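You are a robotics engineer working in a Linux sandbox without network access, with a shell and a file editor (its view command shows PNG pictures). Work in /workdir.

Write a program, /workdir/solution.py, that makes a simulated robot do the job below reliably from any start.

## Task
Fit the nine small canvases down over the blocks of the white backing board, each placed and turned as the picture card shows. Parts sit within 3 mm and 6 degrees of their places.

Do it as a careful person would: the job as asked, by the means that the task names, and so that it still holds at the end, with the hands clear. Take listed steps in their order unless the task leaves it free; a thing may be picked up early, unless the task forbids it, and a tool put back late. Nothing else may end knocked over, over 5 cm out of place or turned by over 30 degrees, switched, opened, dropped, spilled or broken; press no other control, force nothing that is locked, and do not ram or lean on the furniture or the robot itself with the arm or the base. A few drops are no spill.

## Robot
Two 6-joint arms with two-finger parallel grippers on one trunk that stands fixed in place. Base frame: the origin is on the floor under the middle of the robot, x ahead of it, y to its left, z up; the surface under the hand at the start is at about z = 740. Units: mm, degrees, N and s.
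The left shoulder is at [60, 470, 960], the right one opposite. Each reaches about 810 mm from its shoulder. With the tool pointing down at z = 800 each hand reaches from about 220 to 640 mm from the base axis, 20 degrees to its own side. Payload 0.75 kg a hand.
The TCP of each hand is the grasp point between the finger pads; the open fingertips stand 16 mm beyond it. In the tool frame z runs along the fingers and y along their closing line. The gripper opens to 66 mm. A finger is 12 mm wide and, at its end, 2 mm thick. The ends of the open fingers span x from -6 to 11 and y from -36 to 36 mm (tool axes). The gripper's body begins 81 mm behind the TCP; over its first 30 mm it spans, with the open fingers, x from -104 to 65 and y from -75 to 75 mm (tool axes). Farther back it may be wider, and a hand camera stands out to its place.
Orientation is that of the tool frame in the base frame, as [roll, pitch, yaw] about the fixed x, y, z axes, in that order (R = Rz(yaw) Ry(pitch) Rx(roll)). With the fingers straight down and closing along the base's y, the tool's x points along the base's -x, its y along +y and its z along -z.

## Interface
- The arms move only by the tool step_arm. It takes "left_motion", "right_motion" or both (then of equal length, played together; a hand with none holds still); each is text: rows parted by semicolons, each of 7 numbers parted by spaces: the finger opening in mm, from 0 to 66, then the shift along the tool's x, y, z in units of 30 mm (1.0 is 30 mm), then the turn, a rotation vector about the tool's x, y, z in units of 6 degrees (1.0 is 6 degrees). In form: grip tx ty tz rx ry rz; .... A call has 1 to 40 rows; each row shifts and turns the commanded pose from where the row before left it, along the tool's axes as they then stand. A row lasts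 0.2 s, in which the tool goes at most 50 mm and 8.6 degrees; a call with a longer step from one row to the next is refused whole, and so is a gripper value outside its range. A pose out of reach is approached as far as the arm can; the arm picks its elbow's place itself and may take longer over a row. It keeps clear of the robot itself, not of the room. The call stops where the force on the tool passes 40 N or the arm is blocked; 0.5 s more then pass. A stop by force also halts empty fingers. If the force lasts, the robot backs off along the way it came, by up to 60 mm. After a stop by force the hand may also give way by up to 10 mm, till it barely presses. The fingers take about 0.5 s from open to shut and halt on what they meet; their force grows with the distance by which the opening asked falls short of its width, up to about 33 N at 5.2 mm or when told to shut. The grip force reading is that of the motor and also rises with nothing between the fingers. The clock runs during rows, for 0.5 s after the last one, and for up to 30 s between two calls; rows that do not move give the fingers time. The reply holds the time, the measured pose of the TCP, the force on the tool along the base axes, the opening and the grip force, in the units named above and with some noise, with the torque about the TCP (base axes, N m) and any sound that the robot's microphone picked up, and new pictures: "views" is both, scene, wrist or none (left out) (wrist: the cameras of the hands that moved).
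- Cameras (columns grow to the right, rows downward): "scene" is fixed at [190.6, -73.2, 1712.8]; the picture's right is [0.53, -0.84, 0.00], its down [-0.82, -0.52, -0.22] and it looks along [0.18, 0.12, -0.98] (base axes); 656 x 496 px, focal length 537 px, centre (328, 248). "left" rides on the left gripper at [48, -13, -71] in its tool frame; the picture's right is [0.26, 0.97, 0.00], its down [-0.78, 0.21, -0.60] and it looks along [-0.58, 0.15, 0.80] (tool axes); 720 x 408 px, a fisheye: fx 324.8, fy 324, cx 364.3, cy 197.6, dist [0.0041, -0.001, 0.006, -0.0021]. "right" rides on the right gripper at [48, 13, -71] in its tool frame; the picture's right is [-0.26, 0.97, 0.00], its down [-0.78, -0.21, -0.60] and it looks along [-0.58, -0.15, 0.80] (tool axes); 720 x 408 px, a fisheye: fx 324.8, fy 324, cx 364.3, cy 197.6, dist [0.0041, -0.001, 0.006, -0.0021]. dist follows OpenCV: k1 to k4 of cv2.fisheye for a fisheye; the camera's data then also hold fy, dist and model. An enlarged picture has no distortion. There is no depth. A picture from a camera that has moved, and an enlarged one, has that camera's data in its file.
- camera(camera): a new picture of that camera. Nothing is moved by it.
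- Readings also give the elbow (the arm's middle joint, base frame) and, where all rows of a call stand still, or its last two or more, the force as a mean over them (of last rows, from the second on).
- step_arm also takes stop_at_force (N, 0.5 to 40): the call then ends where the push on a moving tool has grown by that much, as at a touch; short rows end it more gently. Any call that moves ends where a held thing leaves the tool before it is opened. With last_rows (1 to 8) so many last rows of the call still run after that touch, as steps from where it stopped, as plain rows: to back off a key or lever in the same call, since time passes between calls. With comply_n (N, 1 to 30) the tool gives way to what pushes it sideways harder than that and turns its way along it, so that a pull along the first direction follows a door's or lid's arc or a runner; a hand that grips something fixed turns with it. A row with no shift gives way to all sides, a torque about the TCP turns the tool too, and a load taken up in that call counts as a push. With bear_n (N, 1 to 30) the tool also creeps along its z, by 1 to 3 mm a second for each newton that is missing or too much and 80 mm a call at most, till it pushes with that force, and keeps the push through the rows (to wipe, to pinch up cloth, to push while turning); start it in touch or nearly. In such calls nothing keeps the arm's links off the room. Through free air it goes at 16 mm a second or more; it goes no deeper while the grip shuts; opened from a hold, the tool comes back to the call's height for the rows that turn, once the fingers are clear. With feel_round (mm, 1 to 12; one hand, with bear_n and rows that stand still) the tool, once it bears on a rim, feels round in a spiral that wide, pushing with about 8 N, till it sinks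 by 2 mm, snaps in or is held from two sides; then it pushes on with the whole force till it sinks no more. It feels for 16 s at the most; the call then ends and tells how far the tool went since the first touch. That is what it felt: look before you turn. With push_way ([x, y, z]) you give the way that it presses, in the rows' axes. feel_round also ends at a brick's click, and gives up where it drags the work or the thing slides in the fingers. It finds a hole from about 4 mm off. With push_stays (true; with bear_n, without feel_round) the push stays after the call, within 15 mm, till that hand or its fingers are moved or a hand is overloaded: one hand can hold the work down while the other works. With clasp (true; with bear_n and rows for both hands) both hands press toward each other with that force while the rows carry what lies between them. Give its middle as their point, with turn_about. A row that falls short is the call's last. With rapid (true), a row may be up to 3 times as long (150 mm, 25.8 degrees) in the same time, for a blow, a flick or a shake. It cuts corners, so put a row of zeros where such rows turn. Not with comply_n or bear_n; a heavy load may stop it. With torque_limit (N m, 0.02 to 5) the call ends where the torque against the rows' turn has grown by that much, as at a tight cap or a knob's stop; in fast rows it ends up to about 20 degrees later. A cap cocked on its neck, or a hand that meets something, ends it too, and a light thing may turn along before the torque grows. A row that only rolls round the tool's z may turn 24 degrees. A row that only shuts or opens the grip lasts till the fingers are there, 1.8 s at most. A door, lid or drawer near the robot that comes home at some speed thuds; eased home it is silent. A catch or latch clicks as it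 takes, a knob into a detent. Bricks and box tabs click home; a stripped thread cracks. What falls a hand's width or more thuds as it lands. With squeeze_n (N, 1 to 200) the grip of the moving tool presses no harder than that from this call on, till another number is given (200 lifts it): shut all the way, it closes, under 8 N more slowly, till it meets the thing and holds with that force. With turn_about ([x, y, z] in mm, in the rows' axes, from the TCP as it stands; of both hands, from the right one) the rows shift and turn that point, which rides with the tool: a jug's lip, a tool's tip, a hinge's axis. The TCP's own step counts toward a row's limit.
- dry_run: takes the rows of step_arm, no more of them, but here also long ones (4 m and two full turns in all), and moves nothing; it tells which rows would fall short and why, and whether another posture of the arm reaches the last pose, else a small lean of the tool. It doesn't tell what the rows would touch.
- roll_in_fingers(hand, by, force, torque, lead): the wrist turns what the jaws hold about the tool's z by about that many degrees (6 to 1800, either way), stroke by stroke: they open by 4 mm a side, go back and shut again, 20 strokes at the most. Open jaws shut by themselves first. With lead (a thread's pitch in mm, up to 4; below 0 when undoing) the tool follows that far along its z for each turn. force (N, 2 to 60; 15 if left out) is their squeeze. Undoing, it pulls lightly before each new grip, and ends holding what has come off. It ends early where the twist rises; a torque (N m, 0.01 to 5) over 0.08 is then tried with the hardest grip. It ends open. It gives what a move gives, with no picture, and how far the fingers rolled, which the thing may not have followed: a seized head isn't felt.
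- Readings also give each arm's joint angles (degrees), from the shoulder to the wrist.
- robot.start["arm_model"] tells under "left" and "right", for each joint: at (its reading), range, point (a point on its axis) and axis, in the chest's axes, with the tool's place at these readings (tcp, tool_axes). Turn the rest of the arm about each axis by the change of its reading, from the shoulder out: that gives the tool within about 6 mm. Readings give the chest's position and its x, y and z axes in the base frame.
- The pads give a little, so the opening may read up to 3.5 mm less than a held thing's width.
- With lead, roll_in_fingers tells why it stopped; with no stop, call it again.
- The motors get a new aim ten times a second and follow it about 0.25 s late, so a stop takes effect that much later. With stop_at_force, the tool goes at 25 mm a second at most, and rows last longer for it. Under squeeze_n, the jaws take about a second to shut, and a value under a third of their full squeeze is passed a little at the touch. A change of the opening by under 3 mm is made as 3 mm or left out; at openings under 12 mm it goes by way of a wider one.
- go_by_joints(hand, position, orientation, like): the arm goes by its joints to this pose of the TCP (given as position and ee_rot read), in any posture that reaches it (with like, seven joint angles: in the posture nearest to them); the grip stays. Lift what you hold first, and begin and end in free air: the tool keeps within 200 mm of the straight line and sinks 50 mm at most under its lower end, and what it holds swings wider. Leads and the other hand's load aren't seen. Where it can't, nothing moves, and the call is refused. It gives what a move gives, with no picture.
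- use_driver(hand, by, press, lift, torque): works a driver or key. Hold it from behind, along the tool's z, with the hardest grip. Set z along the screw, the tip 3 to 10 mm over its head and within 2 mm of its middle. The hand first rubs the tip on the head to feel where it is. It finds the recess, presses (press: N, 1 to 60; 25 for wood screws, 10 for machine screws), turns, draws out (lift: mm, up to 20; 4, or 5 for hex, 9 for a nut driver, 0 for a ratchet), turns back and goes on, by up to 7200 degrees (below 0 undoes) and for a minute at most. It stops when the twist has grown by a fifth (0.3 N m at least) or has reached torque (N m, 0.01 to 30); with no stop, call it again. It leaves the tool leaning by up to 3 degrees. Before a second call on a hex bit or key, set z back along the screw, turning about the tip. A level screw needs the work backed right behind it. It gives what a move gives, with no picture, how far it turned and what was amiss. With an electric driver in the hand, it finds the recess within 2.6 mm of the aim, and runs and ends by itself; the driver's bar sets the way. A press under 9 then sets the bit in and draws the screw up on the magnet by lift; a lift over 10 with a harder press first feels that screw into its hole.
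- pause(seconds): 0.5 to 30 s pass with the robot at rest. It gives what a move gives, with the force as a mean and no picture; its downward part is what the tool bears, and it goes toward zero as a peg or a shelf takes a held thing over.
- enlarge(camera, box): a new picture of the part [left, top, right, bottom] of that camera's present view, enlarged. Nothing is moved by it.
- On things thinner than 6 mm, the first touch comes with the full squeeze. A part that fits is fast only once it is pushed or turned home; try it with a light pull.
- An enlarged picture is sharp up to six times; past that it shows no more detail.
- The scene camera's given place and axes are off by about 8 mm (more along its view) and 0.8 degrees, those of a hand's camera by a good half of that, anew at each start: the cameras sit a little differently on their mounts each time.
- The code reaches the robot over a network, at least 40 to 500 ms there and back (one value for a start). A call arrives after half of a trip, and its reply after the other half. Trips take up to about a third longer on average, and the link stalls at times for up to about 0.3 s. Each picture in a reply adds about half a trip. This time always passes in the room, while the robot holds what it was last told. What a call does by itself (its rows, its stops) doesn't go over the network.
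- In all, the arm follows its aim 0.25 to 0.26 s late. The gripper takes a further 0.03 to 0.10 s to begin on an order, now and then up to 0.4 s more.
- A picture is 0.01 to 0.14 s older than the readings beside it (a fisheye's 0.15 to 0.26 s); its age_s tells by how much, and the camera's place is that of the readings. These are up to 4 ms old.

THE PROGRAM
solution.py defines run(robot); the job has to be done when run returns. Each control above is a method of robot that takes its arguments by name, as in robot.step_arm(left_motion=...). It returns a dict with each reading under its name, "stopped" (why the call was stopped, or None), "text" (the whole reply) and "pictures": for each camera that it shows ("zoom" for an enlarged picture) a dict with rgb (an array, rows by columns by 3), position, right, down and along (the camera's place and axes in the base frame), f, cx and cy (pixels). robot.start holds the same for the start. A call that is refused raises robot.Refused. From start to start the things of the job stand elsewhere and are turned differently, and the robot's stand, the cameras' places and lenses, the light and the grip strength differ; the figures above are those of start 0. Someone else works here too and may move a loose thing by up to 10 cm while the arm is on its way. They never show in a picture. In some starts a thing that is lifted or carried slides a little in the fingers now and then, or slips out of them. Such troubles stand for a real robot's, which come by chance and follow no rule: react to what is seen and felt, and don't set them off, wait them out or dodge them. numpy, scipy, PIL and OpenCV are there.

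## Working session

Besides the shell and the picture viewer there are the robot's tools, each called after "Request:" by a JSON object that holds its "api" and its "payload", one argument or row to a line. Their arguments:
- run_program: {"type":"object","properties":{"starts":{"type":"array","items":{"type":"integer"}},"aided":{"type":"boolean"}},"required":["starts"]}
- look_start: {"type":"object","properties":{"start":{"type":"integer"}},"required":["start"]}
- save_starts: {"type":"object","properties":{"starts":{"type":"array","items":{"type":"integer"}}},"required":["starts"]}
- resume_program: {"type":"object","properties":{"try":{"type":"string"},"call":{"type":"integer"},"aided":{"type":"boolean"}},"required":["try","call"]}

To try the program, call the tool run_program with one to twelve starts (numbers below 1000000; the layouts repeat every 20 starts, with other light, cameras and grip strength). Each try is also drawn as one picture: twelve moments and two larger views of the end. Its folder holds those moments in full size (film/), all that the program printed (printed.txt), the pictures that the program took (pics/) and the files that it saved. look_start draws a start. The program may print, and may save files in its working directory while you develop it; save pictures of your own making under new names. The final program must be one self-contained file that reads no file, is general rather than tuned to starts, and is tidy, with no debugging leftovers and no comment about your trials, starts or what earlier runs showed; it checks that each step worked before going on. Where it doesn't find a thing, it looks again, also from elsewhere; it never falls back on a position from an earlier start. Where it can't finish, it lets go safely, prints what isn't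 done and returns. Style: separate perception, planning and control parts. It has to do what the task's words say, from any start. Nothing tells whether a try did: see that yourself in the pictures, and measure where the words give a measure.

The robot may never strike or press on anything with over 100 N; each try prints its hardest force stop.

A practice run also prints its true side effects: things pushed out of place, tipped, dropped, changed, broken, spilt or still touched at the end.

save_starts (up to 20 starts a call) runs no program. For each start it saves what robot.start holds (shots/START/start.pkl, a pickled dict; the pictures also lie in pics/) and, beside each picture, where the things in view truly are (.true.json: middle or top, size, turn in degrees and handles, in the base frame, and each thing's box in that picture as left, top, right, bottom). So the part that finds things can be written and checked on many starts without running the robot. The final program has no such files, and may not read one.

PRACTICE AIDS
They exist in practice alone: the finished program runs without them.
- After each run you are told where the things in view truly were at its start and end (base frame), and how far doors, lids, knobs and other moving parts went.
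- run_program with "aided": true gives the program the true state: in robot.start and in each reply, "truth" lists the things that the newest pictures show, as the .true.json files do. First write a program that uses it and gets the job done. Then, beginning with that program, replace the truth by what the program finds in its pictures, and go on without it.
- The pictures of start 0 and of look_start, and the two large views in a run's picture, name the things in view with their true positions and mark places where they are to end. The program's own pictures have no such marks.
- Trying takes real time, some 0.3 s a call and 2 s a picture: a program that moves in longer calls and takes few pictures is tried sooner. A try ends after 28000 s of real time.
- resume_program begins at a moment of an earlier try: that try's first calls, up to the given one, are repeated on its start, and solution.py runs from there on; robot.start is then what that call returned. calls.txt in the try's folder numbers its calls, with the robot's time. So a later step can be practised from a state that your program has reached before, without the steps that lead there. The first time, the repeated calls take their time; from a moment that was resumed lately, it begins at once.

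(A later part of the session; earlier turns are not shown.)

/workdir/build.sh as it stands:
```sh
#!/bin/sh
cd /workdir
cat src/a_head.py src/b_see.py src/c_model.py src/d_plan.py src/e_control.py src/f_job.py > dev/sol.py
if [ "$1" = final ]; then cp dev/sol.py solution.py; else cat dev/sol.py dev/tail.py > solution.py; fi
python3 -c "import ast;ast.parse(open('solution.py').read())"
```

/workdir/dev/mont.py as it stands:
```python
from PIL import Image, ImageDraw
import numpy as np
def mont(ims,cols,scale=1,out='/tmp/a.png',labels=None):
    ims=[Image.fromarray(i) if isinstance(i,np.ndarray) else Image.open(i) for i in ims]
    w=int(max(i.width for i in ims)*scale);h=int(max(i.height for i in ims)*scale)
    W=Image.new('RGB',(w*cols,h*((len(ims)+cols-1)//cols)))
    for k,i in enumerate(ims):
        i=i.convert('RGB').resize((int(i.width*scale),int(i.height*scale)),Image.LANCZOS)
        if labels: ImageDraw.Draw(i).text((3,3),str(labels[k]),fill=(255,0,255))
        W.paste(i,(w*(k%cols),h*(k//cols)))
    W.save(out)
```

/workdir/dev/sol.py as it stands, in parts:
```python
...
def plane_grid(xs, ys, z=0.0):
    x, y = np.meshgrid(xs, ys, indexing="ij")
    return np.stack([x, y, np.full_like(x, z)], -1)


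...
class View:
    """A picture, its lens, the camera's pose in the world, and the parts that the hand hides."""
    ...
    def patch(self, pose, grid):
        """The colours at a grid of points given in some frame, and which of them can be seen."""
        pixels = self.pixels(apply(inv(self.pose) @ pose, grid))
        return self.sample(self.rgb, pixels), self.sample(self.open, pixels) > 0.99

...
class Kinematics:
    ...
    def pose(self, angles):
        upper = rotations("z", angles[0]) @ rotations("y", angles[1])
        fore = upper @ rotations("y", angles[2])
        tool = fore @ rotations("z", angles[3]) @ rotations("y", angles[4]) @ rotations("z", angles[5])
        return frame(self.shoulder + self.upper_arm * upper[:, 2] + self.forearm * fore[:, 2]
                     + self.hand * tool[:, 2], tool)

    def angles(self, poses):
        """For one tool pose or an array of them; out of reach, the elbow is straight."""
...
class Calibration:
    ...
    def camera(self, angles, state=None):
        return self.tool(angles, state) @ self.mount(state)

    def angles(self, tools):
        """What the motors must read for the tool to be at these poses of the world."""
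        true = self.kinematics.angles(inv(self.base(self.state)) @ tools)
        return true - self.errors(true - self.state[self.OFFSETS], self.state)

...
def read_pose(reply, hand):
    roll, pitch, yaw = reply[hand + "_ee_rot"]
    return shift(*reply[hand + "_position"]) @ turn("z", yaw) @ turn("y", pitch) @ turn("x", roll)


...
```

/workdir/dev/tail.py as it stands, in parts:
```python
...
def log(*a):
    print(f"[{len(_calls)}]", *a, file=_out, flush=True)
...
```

```bash
cd /workdir && ls runs; ls runs/010* runs/009*; cat runs/010*/log.txt | cut -c1-200 | head -150
```

```text
002_start7
003_start0
004_start0
005_start0
005_start10
005_start7
006_start10
007_start0
008_start0
009_start0
010_start0
runs/009_start0:
calls.pkl
calls.txt
film
film.png
log.txt
pics
printed.txt
solution.py

runs/010_start0:
calls.pkl
calls.txt
film
film.png
log.txt
pics
printed.txt
solution.py
[4] BOARD [399.  60. 761.] yaw 0.0 slope 0.0
[6]   board 484 surprise [ 0.  13.4  1. ]
[8]   board 436 surprise [ 0.9 -0.7  0.2]
[10]   board 411 surprise [ 1.6 -0.6  0.2]
[12]   board 403 surprise [-1.3 -0.8  0.3]
[15]   board 439 surprise [ 1.  -0.5  0.6]
[18]   board 399 surprise [-0.3 -0.   0.1]
[18] CAL left [-0.2  0.4 -0.6  2.7  1.9 -1.4] [-1.2 -0.  -0.3] [0.5 0.3 0.8]
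[22] CARD [274.  -22.3 105.4] [-86.4  -7.7  49.7]
[22] SEARCH ['purple', 'blue', 'teal', 'pink', 'white', 'green', 'red', 'orange', 'yellow']
[26]  found {'blu': [-78, 298, 10], 'tea': [83, 225, 12], 'whi': [114, 314, 9], 'gre': [-77, 219, 12], 'yel': [-1, 209, 12], 'pur': [34, -270, 11], 'pin': [-12, -156, 10], 'red': [120, -230, 12], 'ora
[26] PICK left blue [-77.8 298.    9.6] yaw 175.1 slope 0.4 tip [  0.   0. -13.] lean -0.0 roll 0.0 side 90.0 t 55.4
[28]   board 301 surprise [ 1.4  0.4 -0.4]
[29]   settle 1 [0.3 1.5 1. ] rot 0.8
[30]   settle 1 [ 0.4  1.2 -0.3] rot 0.7
[35]   hold tip [  0.1  -1.3 -13. ] lean 0.2 roll -0.1 side 90.4 | was tip [ -0.3  -0.9 -13.2] lean 0.0 roll 0.1 side 90.5 w 49.1 match 0.97
[35]   board 120 surprise [-0.2 -0.6  0.2]
[35]   saw yellow [ -0.  210.9   8.7] yaw 5.1 slope 0.3 moved 3.5 0.7 match 0.82
[38]   settle 3 [-0.58 -0.47 -0.74] rot 0.5
[39]   touch [-0.24 -0.6   3.32] [-1.6, -0.6, 10.4]
[39] TRIAL [1. 0.] above [ 0.42 -0.47 14.26] touch [ 0.77 -0.61  9.32] [-0.1  -0.08 -0.35] ON
[41]   settle 1 [-0.05  0.05 -1.56] rot 0.2
[42]   touch [-0.24 -1.07  0.8 ] [-0.7, 1.4, 3.1]
[42] TRIAL [0. 1.] above [-0.05  1.05 13.44] touch [-0.24 -0.09  6.8 ] [-0.22 -0.1   0.32] IN
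[45]   settle 2 [-0.18 -0.36  0.03] rot 0.2
[46]   touch [-0.05 -0.54  3.2 ] [2.8, -0.5, 9.1]
[46] TRIAL [-1.  0.] above [-1.18 -0.36 15.03] touch [-1.06 -0.56  9.2 ] [-0.21 -0.    0.13] ON
[48]   settle 1 [0.33 0.29 0.04] rot 0.2
[49]   touch [ 0.9  -0.59  4.02] [2.2, 0.8, 9.5]
[49] TRIAL [-0. -1.] above [ 0.33 -0.71 15.04] touch [ 0.91 -1.6  10.02] [-0.1  -0.11  0.15] ON
[50]   touch [ 1.1  -0.74  8.61] [-1.9, 3.9, 20.2]
[50] TRIAL    more [ 1.12 -1.76  9.6 ] [-0.21 -0.21  0.05]
[52]   hold tip [  0.15  -1.26 -13.54] lean 1.7 roll -0.3 side 90.3 | was tip [  0.1   -1.27 -13.  ] lean 0.2 roll -0.1 side 90.4 w 49.1 match 0.97
[52]   board 109 surprise [ 0.18 -0.31 -0.06]
[54]   settle 2 [ 0.39  0.17 -0.21] rot 0.5
[55]   touch [ 0.83 -0.86  5.16] [2.0, 1.0, 14.9]
[55] TRIAL [1.6 0. ] above [ 1.99  0.17 14.79] touch [ 2.44 -0.88 11.16] [-0.26 -0.26  0.45] ON
[57]   settle 1 [ 0.38 -0.63  0.39] rot 0.1
[58]   touch [-0.05 -1.16  1.33] [0.6, -1.5, 4.0]
[58] TRIAL [0.  1.6] above [ 0.38  0.97 15.39] touch [-0.05  0.4   7.32] [-0.47 -0.01  0.09] IN
[63]   settle 4 [-0.64 -0.27 -0.43] rot 0.4
[64]   touch [ 1.78 -0.96  3.37] [-4.4, 3.4, 7.3]
[64] TRIAL [-1.6  0. ] above [-2.24 -0.27 14.57] touch [ 0.22 -0.97  9.37] [-0.17 -0.44 -0.06] ON
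[67]   settle 2 [ 0.19 -0.26 -0.03] rot 0.4
[68]   touch [0.63 0.4  3.96] [-2.5, 1.6, 9.3]
[68] TRIAL [-0.  -1.6] above [ 0.19 -1.86 14.97] touch [ 0.62 -1.21  9.96] [-0.16  0.05  0.23] ON
[69]   touch [1.   0.31 8.68] [-3.9, 3.8, 19.6]
[69] TRIAL    more [ 1.01 -1.29  9.68] [-0.06 -0.14 -0.06]
[71]   hold tip [  0.14  -1.25 -13.81] lean 2.3 roll -0.4 side 90.3 | was tip [  0.15  -1.26 -13.54] lean 1.7 roll -0.3 side 90.3 w 49.1 match 0.97
[71]   board 105 surprise [-0.07 -0.06  0.14]
[72]   settle 1 [0.36 0.61 0.63] rot 0.4
[73]   touch [0.71 0.12 5.29] [-0.2, 2.0, 14.9]
[73] TRIAL [2.2 0. ] above [ 2.56  0.61 15.63] touch [ 2.93  0.12 11.28] [-0.1  -0.24 -0.11] ON
[76]   settle 2 [0.6  0.27 0.62] rot 0.2
[77]   touch [0.29 0.17 5.18] [-4.2, 5.8, 12.7]
[77] TRIAL [0.  2.2] above [ 0.6   2.47 15.62] touch [ 0.31  2.35 11.17] [-0.21 -0.21 -0.23] ON
[78]   touch [ 0.2  -2.15  0.66] [-4.4, 4.1, 2.7]
[78] TRIAL    more [0.24 0.03 1.66] [-0.24 -0.51 -0.25]
[81]   settle 2 [-0.04 -0.63 -0.21] rot 0.4
[82]   touch [1.63 0.49 0.26] [1.5, -3.0, 5.2]
[82] TRIAL [-2.2  0. ] above [-2.24 -0.63 14.79] touch [-0.55  0.47  6.25] [-0.33 -0.21 -0.16] IN
[84]   settle 1 [-0.38  0.03 -1.6 ] rot 0.3
[85]   touch [ 1.35 -1.73  4.55] [1.9, -3.5, 13.2]
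[85] TRIAL [-0.  -2.2] above [-0.38 -2.17 13.4 ] touch [ 1.38 -3.97 10.54] [-0.51 -0.46  0.29] ON
[86]   touch [ 1.39 -2.31  9.53] [-8.1, 7.4, 16.1]
[86] TRIAL    more [ 1.44 -4.56 10.51] [-0.72 -0.52 -0.31]
[88]   hold tip [  0.22  -1.66 -14.14] lean 5.2 roll -0.8 side 90.1 | was tip [  0.14  -1.25 -13.81] lean 2.3 roll -0.4 side 90.3 w 49.1 match 0.97
[88]   board 113 surprise [ 0.34 -0.7  -0.04]
[91]   settle 3 [-0.41  0.3  -0.45] rot 0.3
[92]   touch [-0.14 -0.83  5.41] [-0.8, 0.8, 13.5]
[92] TRIAL [3. 0.] above [ 2.59  0.3  14.55] touch [ 2.88 -0.85 11.4 ] [-0.36 -0.17 -0.24] ON
[94]   settle 1 [0.25 0.33 0.57] rot 0.2
[95]   touch [0.21 0.22 5.44] [-2.5, 3.9, 14.0]
[95] TRIAL [0. 3.] above [ 0.25  3.33 15.57] touch [ 0.21  3.21 11.43] [-0.17 -0.09  0.23] ON
[96]   touch [ 0.6  -2.35  7.78] [-2.0, -0.7, 8.4]
[96] TRIAL    more [0.61 0.6  8.76] [-0.79 -0.26  0.13]
[99]   settle 2 [-0.22 -0.22  0.26] rot 0.3
[100]   touch [ 1.87 -1.    4.61] [0.2, -0.4, 10.1]
[100] TRIAL [-3.  0.] above [-3.22 -0.22 15.26] touch [-1.11 -1.03 10.6 ] [-0.48 -0.4   0.26] ON
[105]   settle 4 [ 0.3   0.51 -0.45] rot 0.2
[106]   touch [ 0.86 -0.51  5.12] [0.2, 0.4, 11.7]
[106] TRIAL [-0. -3.] above [ 0.3  -2.49 14.55] touch [ 0.86 -3.54 11.1 ] [-0.36 -0.23  0.46] ON
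[107]   touch [ 0.9  -1.62  8.6 ] [-3.7, 5.2, 14.3]
[107] TRIAL    more [ 0.93 -4.65  9.58] [-0.58 -0.39 -0.13]
[109]   hold tip [  0.25  -2.36 -14.68] lean 9.7 roll -1.1 side 89.9 | was tip [  0.22  -1.66 -14.14] lean 5.2 roll -0.8 side 90.1 w 49.1 match 0.97
[109]   board 117 surprise [-0.67 -0.27 -0.01]
[114]   settle 5 [0.51 0.84 0.37] rot 0.3
[115]   touch [ 2.17 -0.89  5.25] [-2.7, 1.7, 9.3]
[115] TRIAL [0.05 1.8 ] above [ 0.55  2.64 15.37] touch [ 2.26  0.89 11.24] [-0.26 -0.57 -0.2 ] ON
[118]   settle 2 [-0.53  0.32 -0.03] rot 0.3
[119]   touch [ 1.11 -1.29  2.15] [-5.4, 2.4, 2.8]
[119] TRIAL [-1.42  1.79] above [-1.95  2.11 14.97] touch [-0.29  0.49  8.14] [-0.27 -0.28 -0.17] IN
[123]   settle 3 [0.31 0.04 0.18] rot 0.4
[124]   touch [0.08 0.99 0.87] [1.7, -0.3, 3.6]
[124] TRIAL [-0.75 -0.31] above [-0.44 -0.27 15.18] touch [-0.66  0.69  6.87] [ 0.15 -0.11 -0.1 ] IN
[126]   settle 1 [-0.34  0.36  0.95] rot 0.4
[127]   touch [-0.8   0.36 -0.64] [-5.5, 4.2, 2.7]
[127] TRIAL [ 1.31 -0.36] above [ 0.97 -0.01 15.95] touch [0.52 0.   5.37] [ 0.15  0.1  -0.33] IN
[129]   hold tip [  0.3   -2.32 -14.73] lean 9.6 roll -1.0 side 89.8 | was tip [  0.25  -2.36 -14.68] lean 9.7 roll -1.1 side 89.9 w 49.1 match 0.97
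[129]   board 124 surprise [-0.17 -0.25  0.02]
[130]   settle 1 [0.23 0.55 0.01] rot 0.2
[131]   touch [0.55 1.28 3.52] [-4.0, 5.7, 12.2]
[131] TRIAL [ 0.2  -1.89] above [ 0.42 -1.34 15.01] touch [ 0.75 -0.6   9.53] [ 0.17 -0.09 -0.13] ON
[135]   settle 3 [0.28 0.32 0.52] rot 0.4
[136]   touch [-0.51  0.15  0.61] [-0.5, -0.7, 4.1]
[136] TRIAL [1.01 0.15] above [ 1.3   0.47 15.52] touch [0.51 0.3  6.6 ] [-0.15 -0.05 -0.16] IN
[142]   settle 5 [-0.14  0.66 -0.07] rot 0.1
[143]   touch [ 0.61 -0.76  0.41] [-3.5, 2.3, 3.9]
[143] TRIAL [-0.68  1.15] above [-0.82  1.81 14.93] touch [-0.07  0.39  6.41] [-0.16 -0.06  0.04] IN
[146]   settle 2 [-0.08 -0.01  0.22] rot 0.1
[147]   touch [ 0.86 -0.13  4.02] [-1.9, 0.6, 10.1]
[147] TRIAL [-0.79 -0.19] above [-0.87 -0.2  15.22] touch [ 0.09 -0.32 10.02] [-0.04 -0.28 -0.  ] ON
[148]   touch [ 0.76 -0.7   8.51] [-6.7, 8.1, 17.3]
[148] TRIAL    more [ 0.01 -0.89  9.51] [-0.15 -0.46 -0.27]
[150]   hold tip [  0.29  -2.41 -14.77] lean 10.2 roll -1.0 side 89.7 | was tip [  0.3   -2.32 -14.73] lean 9.6 roll -1.0 side 89.8 w 49.1 match 0.97
[150]   board 110 surprise [0.49 0.02 0.21]
[151]   settle 1 [-0.03 -0.54  1.29] rot 0.1
[152]   touch [ 0.77  0.97 -1.  ] [0.4, 1.6, 2.9]
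[152] TRIAL [-1.46 -0.39] above [-1.49 -0.92 16.29] touch [-0.68  0.59  5.01] [ 0.19 -0.24  0.12] IN
[154]   settle 1 [-0.23  0.03 -1.51] rot 0.1
[155]   touch [ 1.19 -0.96  5.38] [-3.0, 4.6, 10.6]
[155] TRIAL [-1.19 -0.95] above [-1.42 -0.92 13.49] touch [ 0.   -1.93 11.36] [-0.29 -0.25  0.24] ON
[156]   touch [ 1.6  -1.15  8.87] [-0.4, 2.7, 18.8]
[156] TRIAL    more [ 0.45 -2.13  9.84] [-0.62 -0.49 -0.33]
[158]   settle 1 [ 0.63 -0.63  1.97] rot 0.6
[159]   touch [ 1.56 -1.63  5.56] [-2.5, 1.9, 11.1]
[159] TRIAL [ 1.   -0.88] above [ 1.63 -1.51 16.97] touch [ 2.59 -2.54 11.54] [-0.49 -0.41 -0.12] ON
[163]   settle 3 [-0.35 -0.15  0.2 ] rot 0.1
[164]   touch [ 0.18 -1.67  3.88] [-1.0, 0.4, 10.6]
[164] TRIAL [-0.06  1.92] above [-0.41  1.78 15.2 ] touch [0.12 0.23 9.87] [-0.3  -0.13  0.2 ] ON
[165]   touch [-0.25 -1.8   0.98] [0.7, -2.4, 4.2]
[165] TRIAL    more [-0.3   0.1   1.96] [-0.34 -0.18 -0.12]
[167]   hold tip [  0.33  -2.7  -15.09] lean 11.9 roll -1.2 side 89.7 | was tip [  0.29  -2.41 -14.77] lean 10.2 roll -1.0 side 89.7 w 49.1 match 0.97
[167]   board 114 surprise [ 0.42 -0.46  0.09]
[168]   settle 1 [-0.37 -0.35  0.61] rot 0.2
[169]   touch [-0.8  -0.11 -0.39] [1.0, -1.2, 4.3]
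[170]   touch [-2.89  0.19 -1.49] [-9.2, 5.1, 3.3]
[171]   hold tip [  0.37  -2.69 -15.06] lean 11.8 roll -1.3 side 89.7 | was tip [  0.33  -2.7  -15.09] lean 11.9 roll -1.2 side 89.7 w 49.1 match 0.97
[171]   board 101 surprise [ 0.04 -0.05  0.5 ]
[172]   hold tip [  0.37  -2.69 -15.07] lean 11.9 roll -1.3 side 89.7 | was tip [  0.37  -2.69 -15.06] lean 11.8 roll -1.3 side 89.7 w 49.1 match 0.97
[172]   board 101 surprise [-0.   -0.02  0.29]
[172] TRIAL side (3, 0) [0.09 0.19 1.52] [ 0.15  0.41 -0.  ] seen [0.1  0.15 1.79] [0.11 0.47 0.01]
[173]   touch [ 1.88  0.2  -0.1 ] [10.3, -8.8, -8.2]
[174]   hold tip [  0.35  -2.69 -15.07] lean 11.9 roll -1.3 side 89.7 | was tip [  0.37  -2.69 -15.07] lean 11.9 roll -1.3 side 89.7 w 49.1 match 0.97
[174]   board 100 surprise [ 0.24  0.16 -0.18]
[175]   hold tip [  0.35  -2.7  -15.06] lean 11.9 roll -1.3 side 89.7 | was tip [  0.35  -2.69 -15.07] lean 11.9 roll -1.3 side 89.7 w 49.1 match 0.97
[175]   board 100 surprise [ 0.07  0.05 -0.05]
[175] TRIAL side (-3, 0) [-1.14  0.19  2.87] [-0.12 -0.09 -0.17] seen [-0.82  0.32  2.73] [-0.12 -0.13 -0.14]
[176]   touch [-0.94 -2.47  0.06] [10.0, -13.0, -9.5]
[177]   hold tip [  0.34  -2.67 -15.1 ] lean 11.8 roll -1.2 side 89.7 | was tip [  0.35  -2.7  -15.06] lean 11.9 roll -1.3 side 89.7 w 49.1 match 0.97
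```

```bash
cd /workdir && cat runs/009*/log.txt | cut -c1-170 | head -120; nproc; free -g
```

```text
[4] BOARD [399.  60. 761.] yaw 0.0 slope 0.0
[6]   board 483 surprise [ 0.3 13.4  1.2]
[8]   board 436 surprise [ 0.7 -0.7  0.1]
[10]   board 406 surprise [ 1.5 -0.6  0.4]
[13]   board 396 surprise [-1.7 -1.   0. ]
[16]   board 453 surprise [ 1.  -0.5  0.7]
[19]   board 393 surprise [-0.2  0.3  0.4]
[19] CAL left [-0.2  0.4 -0.6  2.6  1.9 -1.4] [-1.1  0.1 -0.3] [0.5 0.3 0.9]
[22]   board 475 surprise [-4.4  7.5  4.4]
[24]   board 421 surprise [ 0.1 -0.1  0.2]
[26]   board 404 surprise [6.2 5.4 2.5]
[28]   board 419 surprise [-0.7  0.3 -0.1]
[31]   board 468 surprise [ 0.5 -0.5  0.1]
[33]   board 405 surprise [-0.   0.1  0.1]
[33] CAL right [ 0.1 -0.1  0.1  0.9 -1.4 -0.7] [-3.  -2.1 -5.2] [0.5 0.4 1.2]
[37] CARD [274.  -22.9 105.5] [-86.4  -7.2  49.8]
[37] SEARCH ['purple', 'blue', 'teal', 'pink', 'white', 'green', 'red', 'orange', 'yellow']
[41]  found {'blu': [-78, 297, 11], 'tea': [84, 226, 11], 'whi': [114, 313, 10], 'gre': [-77, 219, 13], 'yel': [-1, 209, 13], 'pur': [34, -270, 11], 'pin': [-12, -156, 10
[41] PICK left teal [ 83.6 225.5  10.9] yaw 135.8 slope 0.9 tip [  0.    0.  -11.2] lean 16.0 roll 0.0 side 90.0 t 66.0
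[44]   settle 1 [-1.2  0.8 -0.7] rot 0.4
[45]   settle 1 [-0.3  0.5  0.3] rot 0.3
[51]   hold tip [  0.1   0.3 -11. ] lean 15.6 roll -0.0 side 89.8 | was tip [  0.   -0.3 -11. ] lean 16.0 roll 0.0 side 89.8 w 49.1 match 0.95
[51]   board 276 surprise [-0.5 -0.5 -0.5]
[51]  LOWER teal SEAT [ 68. -68.  18.] yaw 0.0 slope 0.0
[52]   settle 1 [ 0.1 -0.6  1. ] rot 0.2
[53]   touch [ 1.2 -1.6 12.6] [1.6, -0.6, 17.8]
[54]   touch [ 1.8 -2.7 19.6] [-12.3, 15.1, 18.2]
[55]   touch [ 2.3 -4.1 28.2] [-12.2, 15.5, 24.8]
[56] TROUBLE <run_path>.Trouble: the canvas did not go down
[58]   hold tip [  0.3  -0.8 -12.7] lean 19.1 roll -1.9 side 90.1 | was tip [  0.1   0.3 -11. ] lean 15.6 roll -0.0 side 89.8 w 49.1 match 0.94
[58]   board 266 surprise [-1.   0.9 -0.6]
[58]  LOWER teal SEAT [ 68. -68.  18.] yaw 0.0 slope 0.0
[60]   settle 2 [-0.4  0.2 -1.3] rot 0.5
[61]   touch [ 1.  -0.6  4.5] [0.8, 0.2, 8.1]
[67]   board 294 surprise [-0.5  0.4 -0.2]
[67]   saw teal [ 0.6 -0.   0.9] yaw 0.1 slope 0.6 moved 0.8 0.5 match 0.96
[67] PICK left blue [-78.1 297.2  11.1] yaw 175.3 slope 0.4 tip [  0.   0. -13.] lean -0.0 roll 0.0 side 90.0 t 164.9
[70]   board 282 surprise [-1.6  1.1 -0.9]
[70]   saw white [112.5 315.3   7. ] yaw 36.9 slope 15.3 moved 3.8 0.3 match 0.90
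[70]   saw green [-77.5 220.6  10.3] yaw -160.3 slope 0.1 moved 3.2 0.4 match 0.95
[71]   settle 1 [ 1.3 -1.2  2.8] rot 0.7
[73]   settle 2 [ 1.5 -0.3  1. ] rot 0.1
[79]   hold tip [  0.3   0.5 -11.3] lean -0.2 roll -0.3 side 89.8 | was tip [ -1.7   0.6 -11.6] lean -0.0 roll 0.1 side 90.1 w 49.1 match 0.97
[79]   board 199 surprise [-0.3  0.2 -0.3]
[79]   saw yellow [ -0.4 211.3   9.1] yaw 4.8 slope 0.7 moved 4.3 1.0 match 0.74
[79]  LOWER blue SEAT [68.  0. 18.] yaw 0.0 slope 0.0
[81]   settle 2 [-0.2 -0.4  0.8] rot 0.1
[82]   touch [-0.3 -0.   3.8] [-10.0, 9.4, 8.8]
[88]   board 288 surprise [-0.3 -0.3 -0.5]
[88]   saw blue [ 0.3 -0.3  1. ] yaw 0.1 slope 0.2 moved 0.6 0.2 match 0.98
[88] PICK left white [112.5 315.3   7. ] yaw 36.9 slope 15.3 tip [ -0.  -15.  -12.1] lean -8.0 roll 0.0 side 90.0 t 207.1
[91]   settle 1 [-0.9 -0.5 -0.1] rot 0.2
[92]   settle 1 [ 0.4  0.7 -0.6] rot 0.4
[97]   hold tip [  0.3 -15.7 -11.5] lean -7.7 roll -0.3 side 88.1 | was tip [  2.2 -14.9 -12. ] lean -8.1 roll -0.3 side 89.5 w 49.5 match 0.93
[97]   board 144 surprise [0.  0.1 0.4]
[97]  LOWER white SEAT [ 0.  0. 18.] yaw 0.0 slope 0.0
[99]   settle 2 [-0.3 -0.3  0.3] rot 0.1
[100]   touch [-0.5  0.2  3.5] [-3.4, 2.9, 9.0]
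[106]   board 230 surprise [ 0.1 -0.1 -0.3]
[106]   saw white [-0.7 -0.3  1.1] yaw -0.2 slope 0.3 moved 0.8 0.6 match 0.95
[106] PICK left green [-77.5 220.6  10.3] yaw -160.3 slope 0.1 tip [  0.   0. -13.] lean -0.0 roll 0.0 side 90.0 t 236.5
[108]   board 236 surprise [-0.7  1.1 -0.2]
[109]   settle 1 [ 0.7 -0.1  2.1] rot 0.2
[110]   settle 1 [-0.8 -0.4  0.5] rot 0.5
[115]   hold tip [  0.3   0.3 -11.9] lean -0.1 roll -0.4 side 89.5 | was tip [  0.7   0.4 -12.5] lean -0.1 roll -0.2 side 89.5 w 49.1 match 0.98
[115]   board 180 surprise [-0.4  0.2 -0.2]
[115]  LOWER green SEAT [  0. -68.  18.] yaw 0.0 slope 0.0
[116]   settle 1 [ 0.  -0.4 -2.2] rot 0.3
[117]   touch [ 0.7 -1.3 12.5] [2.4, -2.3, 19.7]
[118]   touch [ 0.5 -4.  14.8] [-1.0, 1.7, 19.3]
[119]   touch [ 0.9 -4.1 24. ] [-6.6, 8.8, 25.2]
[120] TROUBLE <run_path>.Trouble: the canvas did not go down
[122]   hold tip [  0.3  -2.  -13.1] lean 13.7 roll -0.9 side 89.7 | was tip [  0.3   0.3 -11.9] lean -0.1 roll -0.4 side 89.5 w 49.1 match 0.98
[122]   board 175 surprise [-0.2  0.5 -0.5]
[122]  LOWER green SEAT [  0. -68.  18.] yaw 0.0 slope 0.0
[123]   settle 1 [ 0.1  0.1 -0.2] rot 0.3
[124]   touch [ 1.  -1.3 12.8] [-4.9, 8.8, 15.8]
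[125]   touch [ 1.  -1.8 19.4] [-12.4, 18.0, 21.8]
[126]   touch [ 1.4 -4.6 27.3] [-13.3, 18.7, 28.2]
[127] TROUBLE <run_path>.Trouble: the canvas did not go down
[129]   hold tip [  0.6  -4.3 -15. ] lean 19.3 roll -2.9 side 90.0 | was tip [  0.3  -2.  -13.1] lean 13.7 roll -0.9 side 89.7 w 49.5 match 0.98
[129]   board 198 surprise [-0.1  0.1 -0. ]
[131]   hold tip [  0.6  -4.3 -14.9] lean 19.4 roll -3.1 side 90.0 | was tip [  0.6  -4.3 -15. ] lean 19.3 roll -2.9 side 90.0 w 49.5 match 0.98
[131]  LOWER green REST [-140.  185.    9.] yaw -30.0 slope 0.0
[134]   settle 3 [ 0.5 -0.1  0.7] rot 0.2
[135]   touch [ 0.7 -0.9  3.6] [-1.4, 4.6, 16.9]
[141]   saw green [-138.9  183.7   10.2] yaw -29.8 slope 0.4 moved 0.9 0.8 match 0.98
[141] PICK left yellow [  0.3 211.1  10.6] yaw 5.2 slope 0.2 tip [  0.   0. -13.] lean -0.0 roll 0.0 side -0.0 t 300.2
[144]   settle 1 [-1.2 -1.4 -0.6] rot 0.4
[145]   settle 1 [-1.   0.2 -0.2] rot 0.4
[150]   hold tip [ -1.3  -0.4 -12.8] lean 0.4 roll -0.6 side -0.2 | was tip [ -1.7  -0.8 -13.3] lean 0.4 roll -0.6 side 0.0 w 49.1 match 0.86
[150]   board 143 surprise [-0.3 -0.3 -0. ]
[150]  LOWER yellow SEAT [-68. -68.  18.] yaw 0.0 slope 0.0
[152]   settle 2 [-0.8  0.5 -1.8] rot 0.3
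[153]   touch [0.2 0.3 3.2] [-4.4, 6.6, 6.8]
[159]   board 221 surprise [0.1 0.2 0. ]
[159]   saw yellow [0.2 0.  0.8] yaw 0.0 slope 0.3 moved 0.6 0.5 match 0.93
[159] PICK right purple [  34.4 -270.3   11.3] yaw -166.9 slope 0.6 tip [  0.   0. -13.] lean -0.0 roll 0.0 side -0.0 t 109.1
[163]   board 73 surprise [-1.8  1.4  0.3]
[165]   settle 2 [ 0.2  0.9 -0.1] rot 0.4
[166]   settle 1 [ 0.1 -1.3 -0.7] rot 0.3
[172]   hold tip [  0.2  -0.1 -13.5] lean -0.0 roll 0.3 side -0.2 | was tip [ -0.    0.9 -13.6] lean -0.0 roll 0.3 side 0.0 w 49.1 match 0.92
[172]   board 62 surprise [-0.9  1.3  0.2]
[172]   saw white [-3.3 -0.3  1.9] yaw -0.1 slope 0.3 moved 3.1 0.4 match 0.88
[172]  LOWER purple REST [-146.  -30.    9.] yaw 0.0 slope 0.0
[174]   settle 2 [-0.2 -0.9 -1.1] rot 0.2
[175]   touch [-0.6 -0.6  2.6] [-1.5, -5.4, 8.9]
[181]   board 123 surprise [-0.7  0.4 -0.2]
[181]   saw purple [-147.9  -30.3   10.1] yaw 0.3 slope 0.3 moved 1.9 0.5 match 0.98
[181] PICK left pink [ -12.2 -154.8   10.2] yaw -107.1 slope 0.1 tip [ -0.  -15.  -10.4] lean 24.0 roll 0.0 side -90.0 t 333.9
[186]   settle 1 [-0.3 -0.8  0.3] rot 0.3
[188]   settle 2 [-0.5 -0.  -0.3] rot 0.3
[193]   hold tip [ -0.3 -15.3 -11. ] lean 24.4 roll 0.2 side -89.5 | was tip [ -0.4 -15.7 -11.1] lean 23.9 roll 0.1 side -89.8 w 49.5 match 0.97
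[193]   board 142 surprise [-0.3 -0.2  0.2]
[193]   saw white [-0.4  0.4  0.7] yaw -0.0 slope 0.1 moved 3.3 0.2 match 0.94
[193]  LOWER pink SEAT [ 0. 68. 18.] yaw 0.0 slope 0.0
[197]   settle 4 [ 0.2  0.5 -1.5] rot 0.4
[198]   touch [-0.4  0.5  3.7] [-3.6, 3.5, 8.0]
[204]   board 171 surprise [-0.1 -0.2  0.3]
[204]   saw pink [-0.6  0.4  0.7] yaw 0.0 slope 1.1 moved 0.1 1.2 match 0.98
2
               total        used        free      shared  buff/cache   available
Mem:               3           0           3           0           0           3
Swap:              0           0           0
```

```bash
cd /workdir && cat dev/layouts.py dev/common.py; df -h /workdir | tail -1; ls shots | head -30; ls runs/009_start0/pics | head -40
```

```text
from common import *
def layout(s):
    o,T=truths(alltrue(s))
    P={}
    for c,(p,yaw,tilt) in T.items():
        R=turn('z',yaw+90)
        if tilt>3:
            d=np.array([p[0]*(abs(p[0])>145),p[1]*(abs(p[1])>285)]);d=unit(np.sign(d))
            R=twist(np.r_[0,0,0,np.radians(tilt)*np.array([-d[1],d[0],0])])@R
        P[c]=shift(*p)@R@shift(z=9)
    return o,P
class Fake:
    def __init__(s,S): s.start=S
def setup(s,seed=None):
    S=pickle.load(open(f'shots/{s}/start.pkl','rb'));o,P=layout(s)
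    arms=[Arm(Fake(S),h) for h in('left','right')];base=shift(*-o)
    T=Table(base,0);T.canvases=P
    T.card=shift(285,-40,100)@frame(rotation=np.array([[.5,0,-.866],[0,1,0],[.866,0,.5]]))
    for a in arms:
        a.locate(base)
        if seed is not None: a.calibration.state[6:12]=np.random.default_rng(seed+(a.hand=='left')).normal(size=6)*[.8,.5,.5,2.5,2,2]
        a.angles=a.kinematics.angles(a.home)
    return o,arms,T,Planner(arms,T)
def lean(g): return round(np.degrees(np.arctan2(g[2,0],-g[2,2])))
if __name__=='__main__':
  import sys
  for s in map(int,sys.argv[1:]):
    try:o,arms,T,Pl=setup(s,s*7)
    except IndexError: continue
    t=time.time();out=[]
    for a in arms:
        out.append(''.join('-' if viewpoint(a,T.obstacles(),(0,0,0),d,ti,sp) is None else '+' for d,ti,sp in Job.CALIBRATION_VIEWS))
    for k in range(30):
        loose=[c for c in CELLS if not T.is_fitted(c)]
        if not loose: break
        m=Pl.next_move(loose)
        if m is None: out.append('STUCK '+str([NAMES[c] for c in loose]));break
        h,tg=m;a=h.arm
        try:
            g=T.canvases[h.cell]@shift(z=APPROACH)@h.grasp
            n=len(route(a,g,hand_outline(66),T.obstacles()));a.angles=a.calibration.angles(shift(z=30)@T.canvases.pop(h.cell)@h.grasp)
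            g=shift(z=35)@tg@h.grasp
            n2=len(route(a,g,np.vstack([hand_outline(50),apply(inv(h.grasp),CANVAS_OUTLINE)]),T.obstacles()));a.angles=a.calibration.angles(g)
        except Trouble:
            out.append('NOROUTE');ps=np.array(sweep(a.calibration,a.tool,g,36));q=a.calibration.angles(ps)
            print(a.angles,q[-1],a.kinematics.room(q).min(0),a.tool[:3,3],g[:3,3],np.array([T.obstacles().distance(apply(p,hand_outline(66))) for p in ps[::4]]))
        T.canvases[h.cell]=tg
        out.append(f"{NAMES[h.cell][:3]}:{a.hand[0]}{lean(h.grasp)}"+('' if tg is T.seats[h.cell] else f"→({tg[0,3]:.0f},{tg[1,3]:.0f})"))
    print(s,o[:2],round(time.time()-t),' '.join(out),flush=True)
from sol import *
import pickle,time,json,glob
from mont import mont
np.set_printoptions(precision=2,suppress=True,linewidth=200)
NAMES=dict(zip(CELLS,'purple blue teal pink white green red orange yellow'.split()))
def paintings():
    L=pickle.load(open('runs/005_start7/log.pkl','rb'));C,_=pickle.load(open('dev/cal5.pkl','rb'))['7','right']
    q=C.kinematics.angles(read_pose(L[43],'right'));v=View(L[44]['pictures']['zoom'],C.camera(q))
    v.open=v.without([apply(C.tool(q),finger_outline(66,s)) for s in (1,-1)],2)
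    c=fit_card(v,find_card(v))
    return {cell:Painting(v,c,cell) for cell in CELLS}
def alltrue(s): return [t for c in('scene','left','right') for t in json.load(open(f'shots/{s}/pics/000_{c}.true.json'))['things']]
def truths(things):
    b=[t for t in things if t['name']=='backing board'][0]
    o=np.array([round((b['centre'][0]-10.5)/50)*50,b['centre'][1],761.])
    return o,{c:(np.array(t['centre'])-o,t['yaw'],t['tilt']) for c,n in NAMES.items() for t in things if t['name']==f'small {n} canvas'}
def err(p,t):
    return apply(p,[0,0,-9])-t[0],(np.degrees(np.arctan2(p[1,0],p[0,0]))-t[1]-90+180)%360-180,slope(p)-t[2]
/dev/vda        252G  1.9G   80G   3% /
0
1
10
11
12
13
14
15
16
17
18
19
2
3
4
5
6
7
8
9
000_left.json
000_left.png
000_right.json
000_right.png
000_scene.json
000_scene.png
003_scene.json
003_scene.png
004_zoom.json
004_zoom.png
006_left.json
006_left.png
009_left.json
009_left.png
011_left.json
011_left.png
015_left.json
015_left.png
020_left.json
020_left.png
024_left.json
024_left.png
028_right.json
028_right.png
031_right.json
031_right.png
034_right.json
034_right.png
036_right.json
036_right.png
040_right.json
040_right.png
043_right.json
043_right.png
044_scene.json
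044_scene.png
047_right.json
047_right.png
048_zoom.json
048_zoom.png
```

View /workdir/runs/009_start0/film.png

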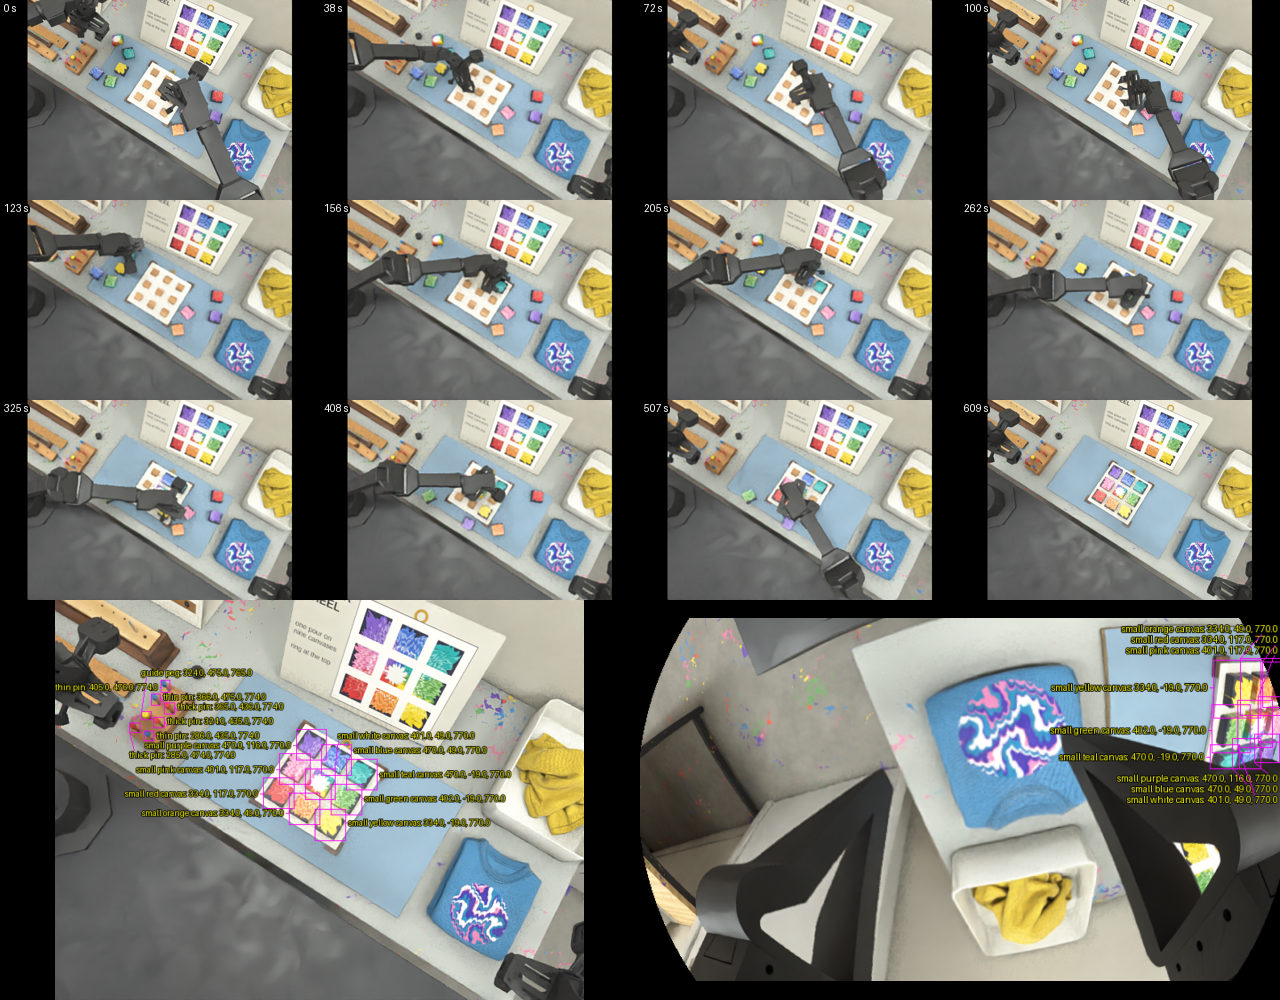

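```bash
cd /workdir && cat dev/mont.py; cat runs/009_start0/calls.txt | head -8 | cut -c1-150; cat > dev/t17.py <<'E'
from common import *
L=pickle.load(open('runs/005_start7/log.pkl','rb'));CAL=pickle.load(open('dev/cal5.pkl','rb'))
out=[]
for st in ('0','7','10'):
  L=pickle.load(open(f'runs/005_start{st}/log.pkl','rb'))
  for h in ('left','right'):
    C,_=CAL[st,h]
    n=0
    for r in L:
        if h in r.get('pictures',{}) and n<6:
            q=C.kinematics.angles(read_pose(r,h));v=View(r['pictures'][h],C.camera(q))
            g=plane_grid(np.arange(100,140,.25),np.arange(-20,20,.25),-4.)
            c,s=v.patch(np.eye(4),g)
            if s.mean()>.9 and norm(v.pose[:2,3])<250: out.append(np.uint8(c)[::-1,::-1]);n+=1
print(len(out))
while len(out)%8: out.append(out[0]*0)
cv2.imwrite('dev/o.png',np.vstack([np.hstack(out[i:i+8]) for i in range(0,len(out),8)])[...,::-1])
E
./build.sh; PYTHONPATH=dev python3 dev/t17.py
```

```text
from PIL import Image, ImageDraw
import numpy as np
def mont(ims,cols,scale=1,out='/tmp/a.png',labels=None):
    ims=[Image.fromarray(i) if isinstance(i,np.ndarray) else Image.open(i) for i in ims]
    w=int(max(i.width for i in ims)*scale);h=int(max(i.height for i in ims)*scale)
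    W=Image.new('RGB',(w*cols,h*((len(ims)+cols-1)//cols)))
    for k,i in enumerate(ims):
        i=i.convert('RGB').resize((int(i.width*scale),int(i.height*scale)),Image.LANCZOS)
        if labels: ImageDraw.Draw(i).text((3,3),str(labels[k]),fill=(255,0,255))
        W.paste(i,(w*(k%cols),h*(k//cols)))
    W.save(out)
1 1.5 s go_by_joints
2 3.7 s go_by_joints
3 3.9 s camera
4 4.4 s enlarge
5 8.6 s step_arm
6 8.7 s camera
7 11.2 s step_arm
8 11.3 s cameraTraceback (most recent call last):
  File "/workdir/dev/t17.py", line 1, in <module>
    from common import *
  File "/workdir/dev/common.py", line 1, in <module>
    from sol import *
  File "/workdir/dev/sol.py", line 11, in <module>
    import cv2
ModuleNotFoundError: No module named 'cv2'
```

View /workdir/dev/o.png

```text
The path /workdir/dev/o.png does not exist. Please provide a valid path.
```

```bash
cd /workdir && echo $PYTHONPATH; python3 dev/t17.py
```

```text
36
```

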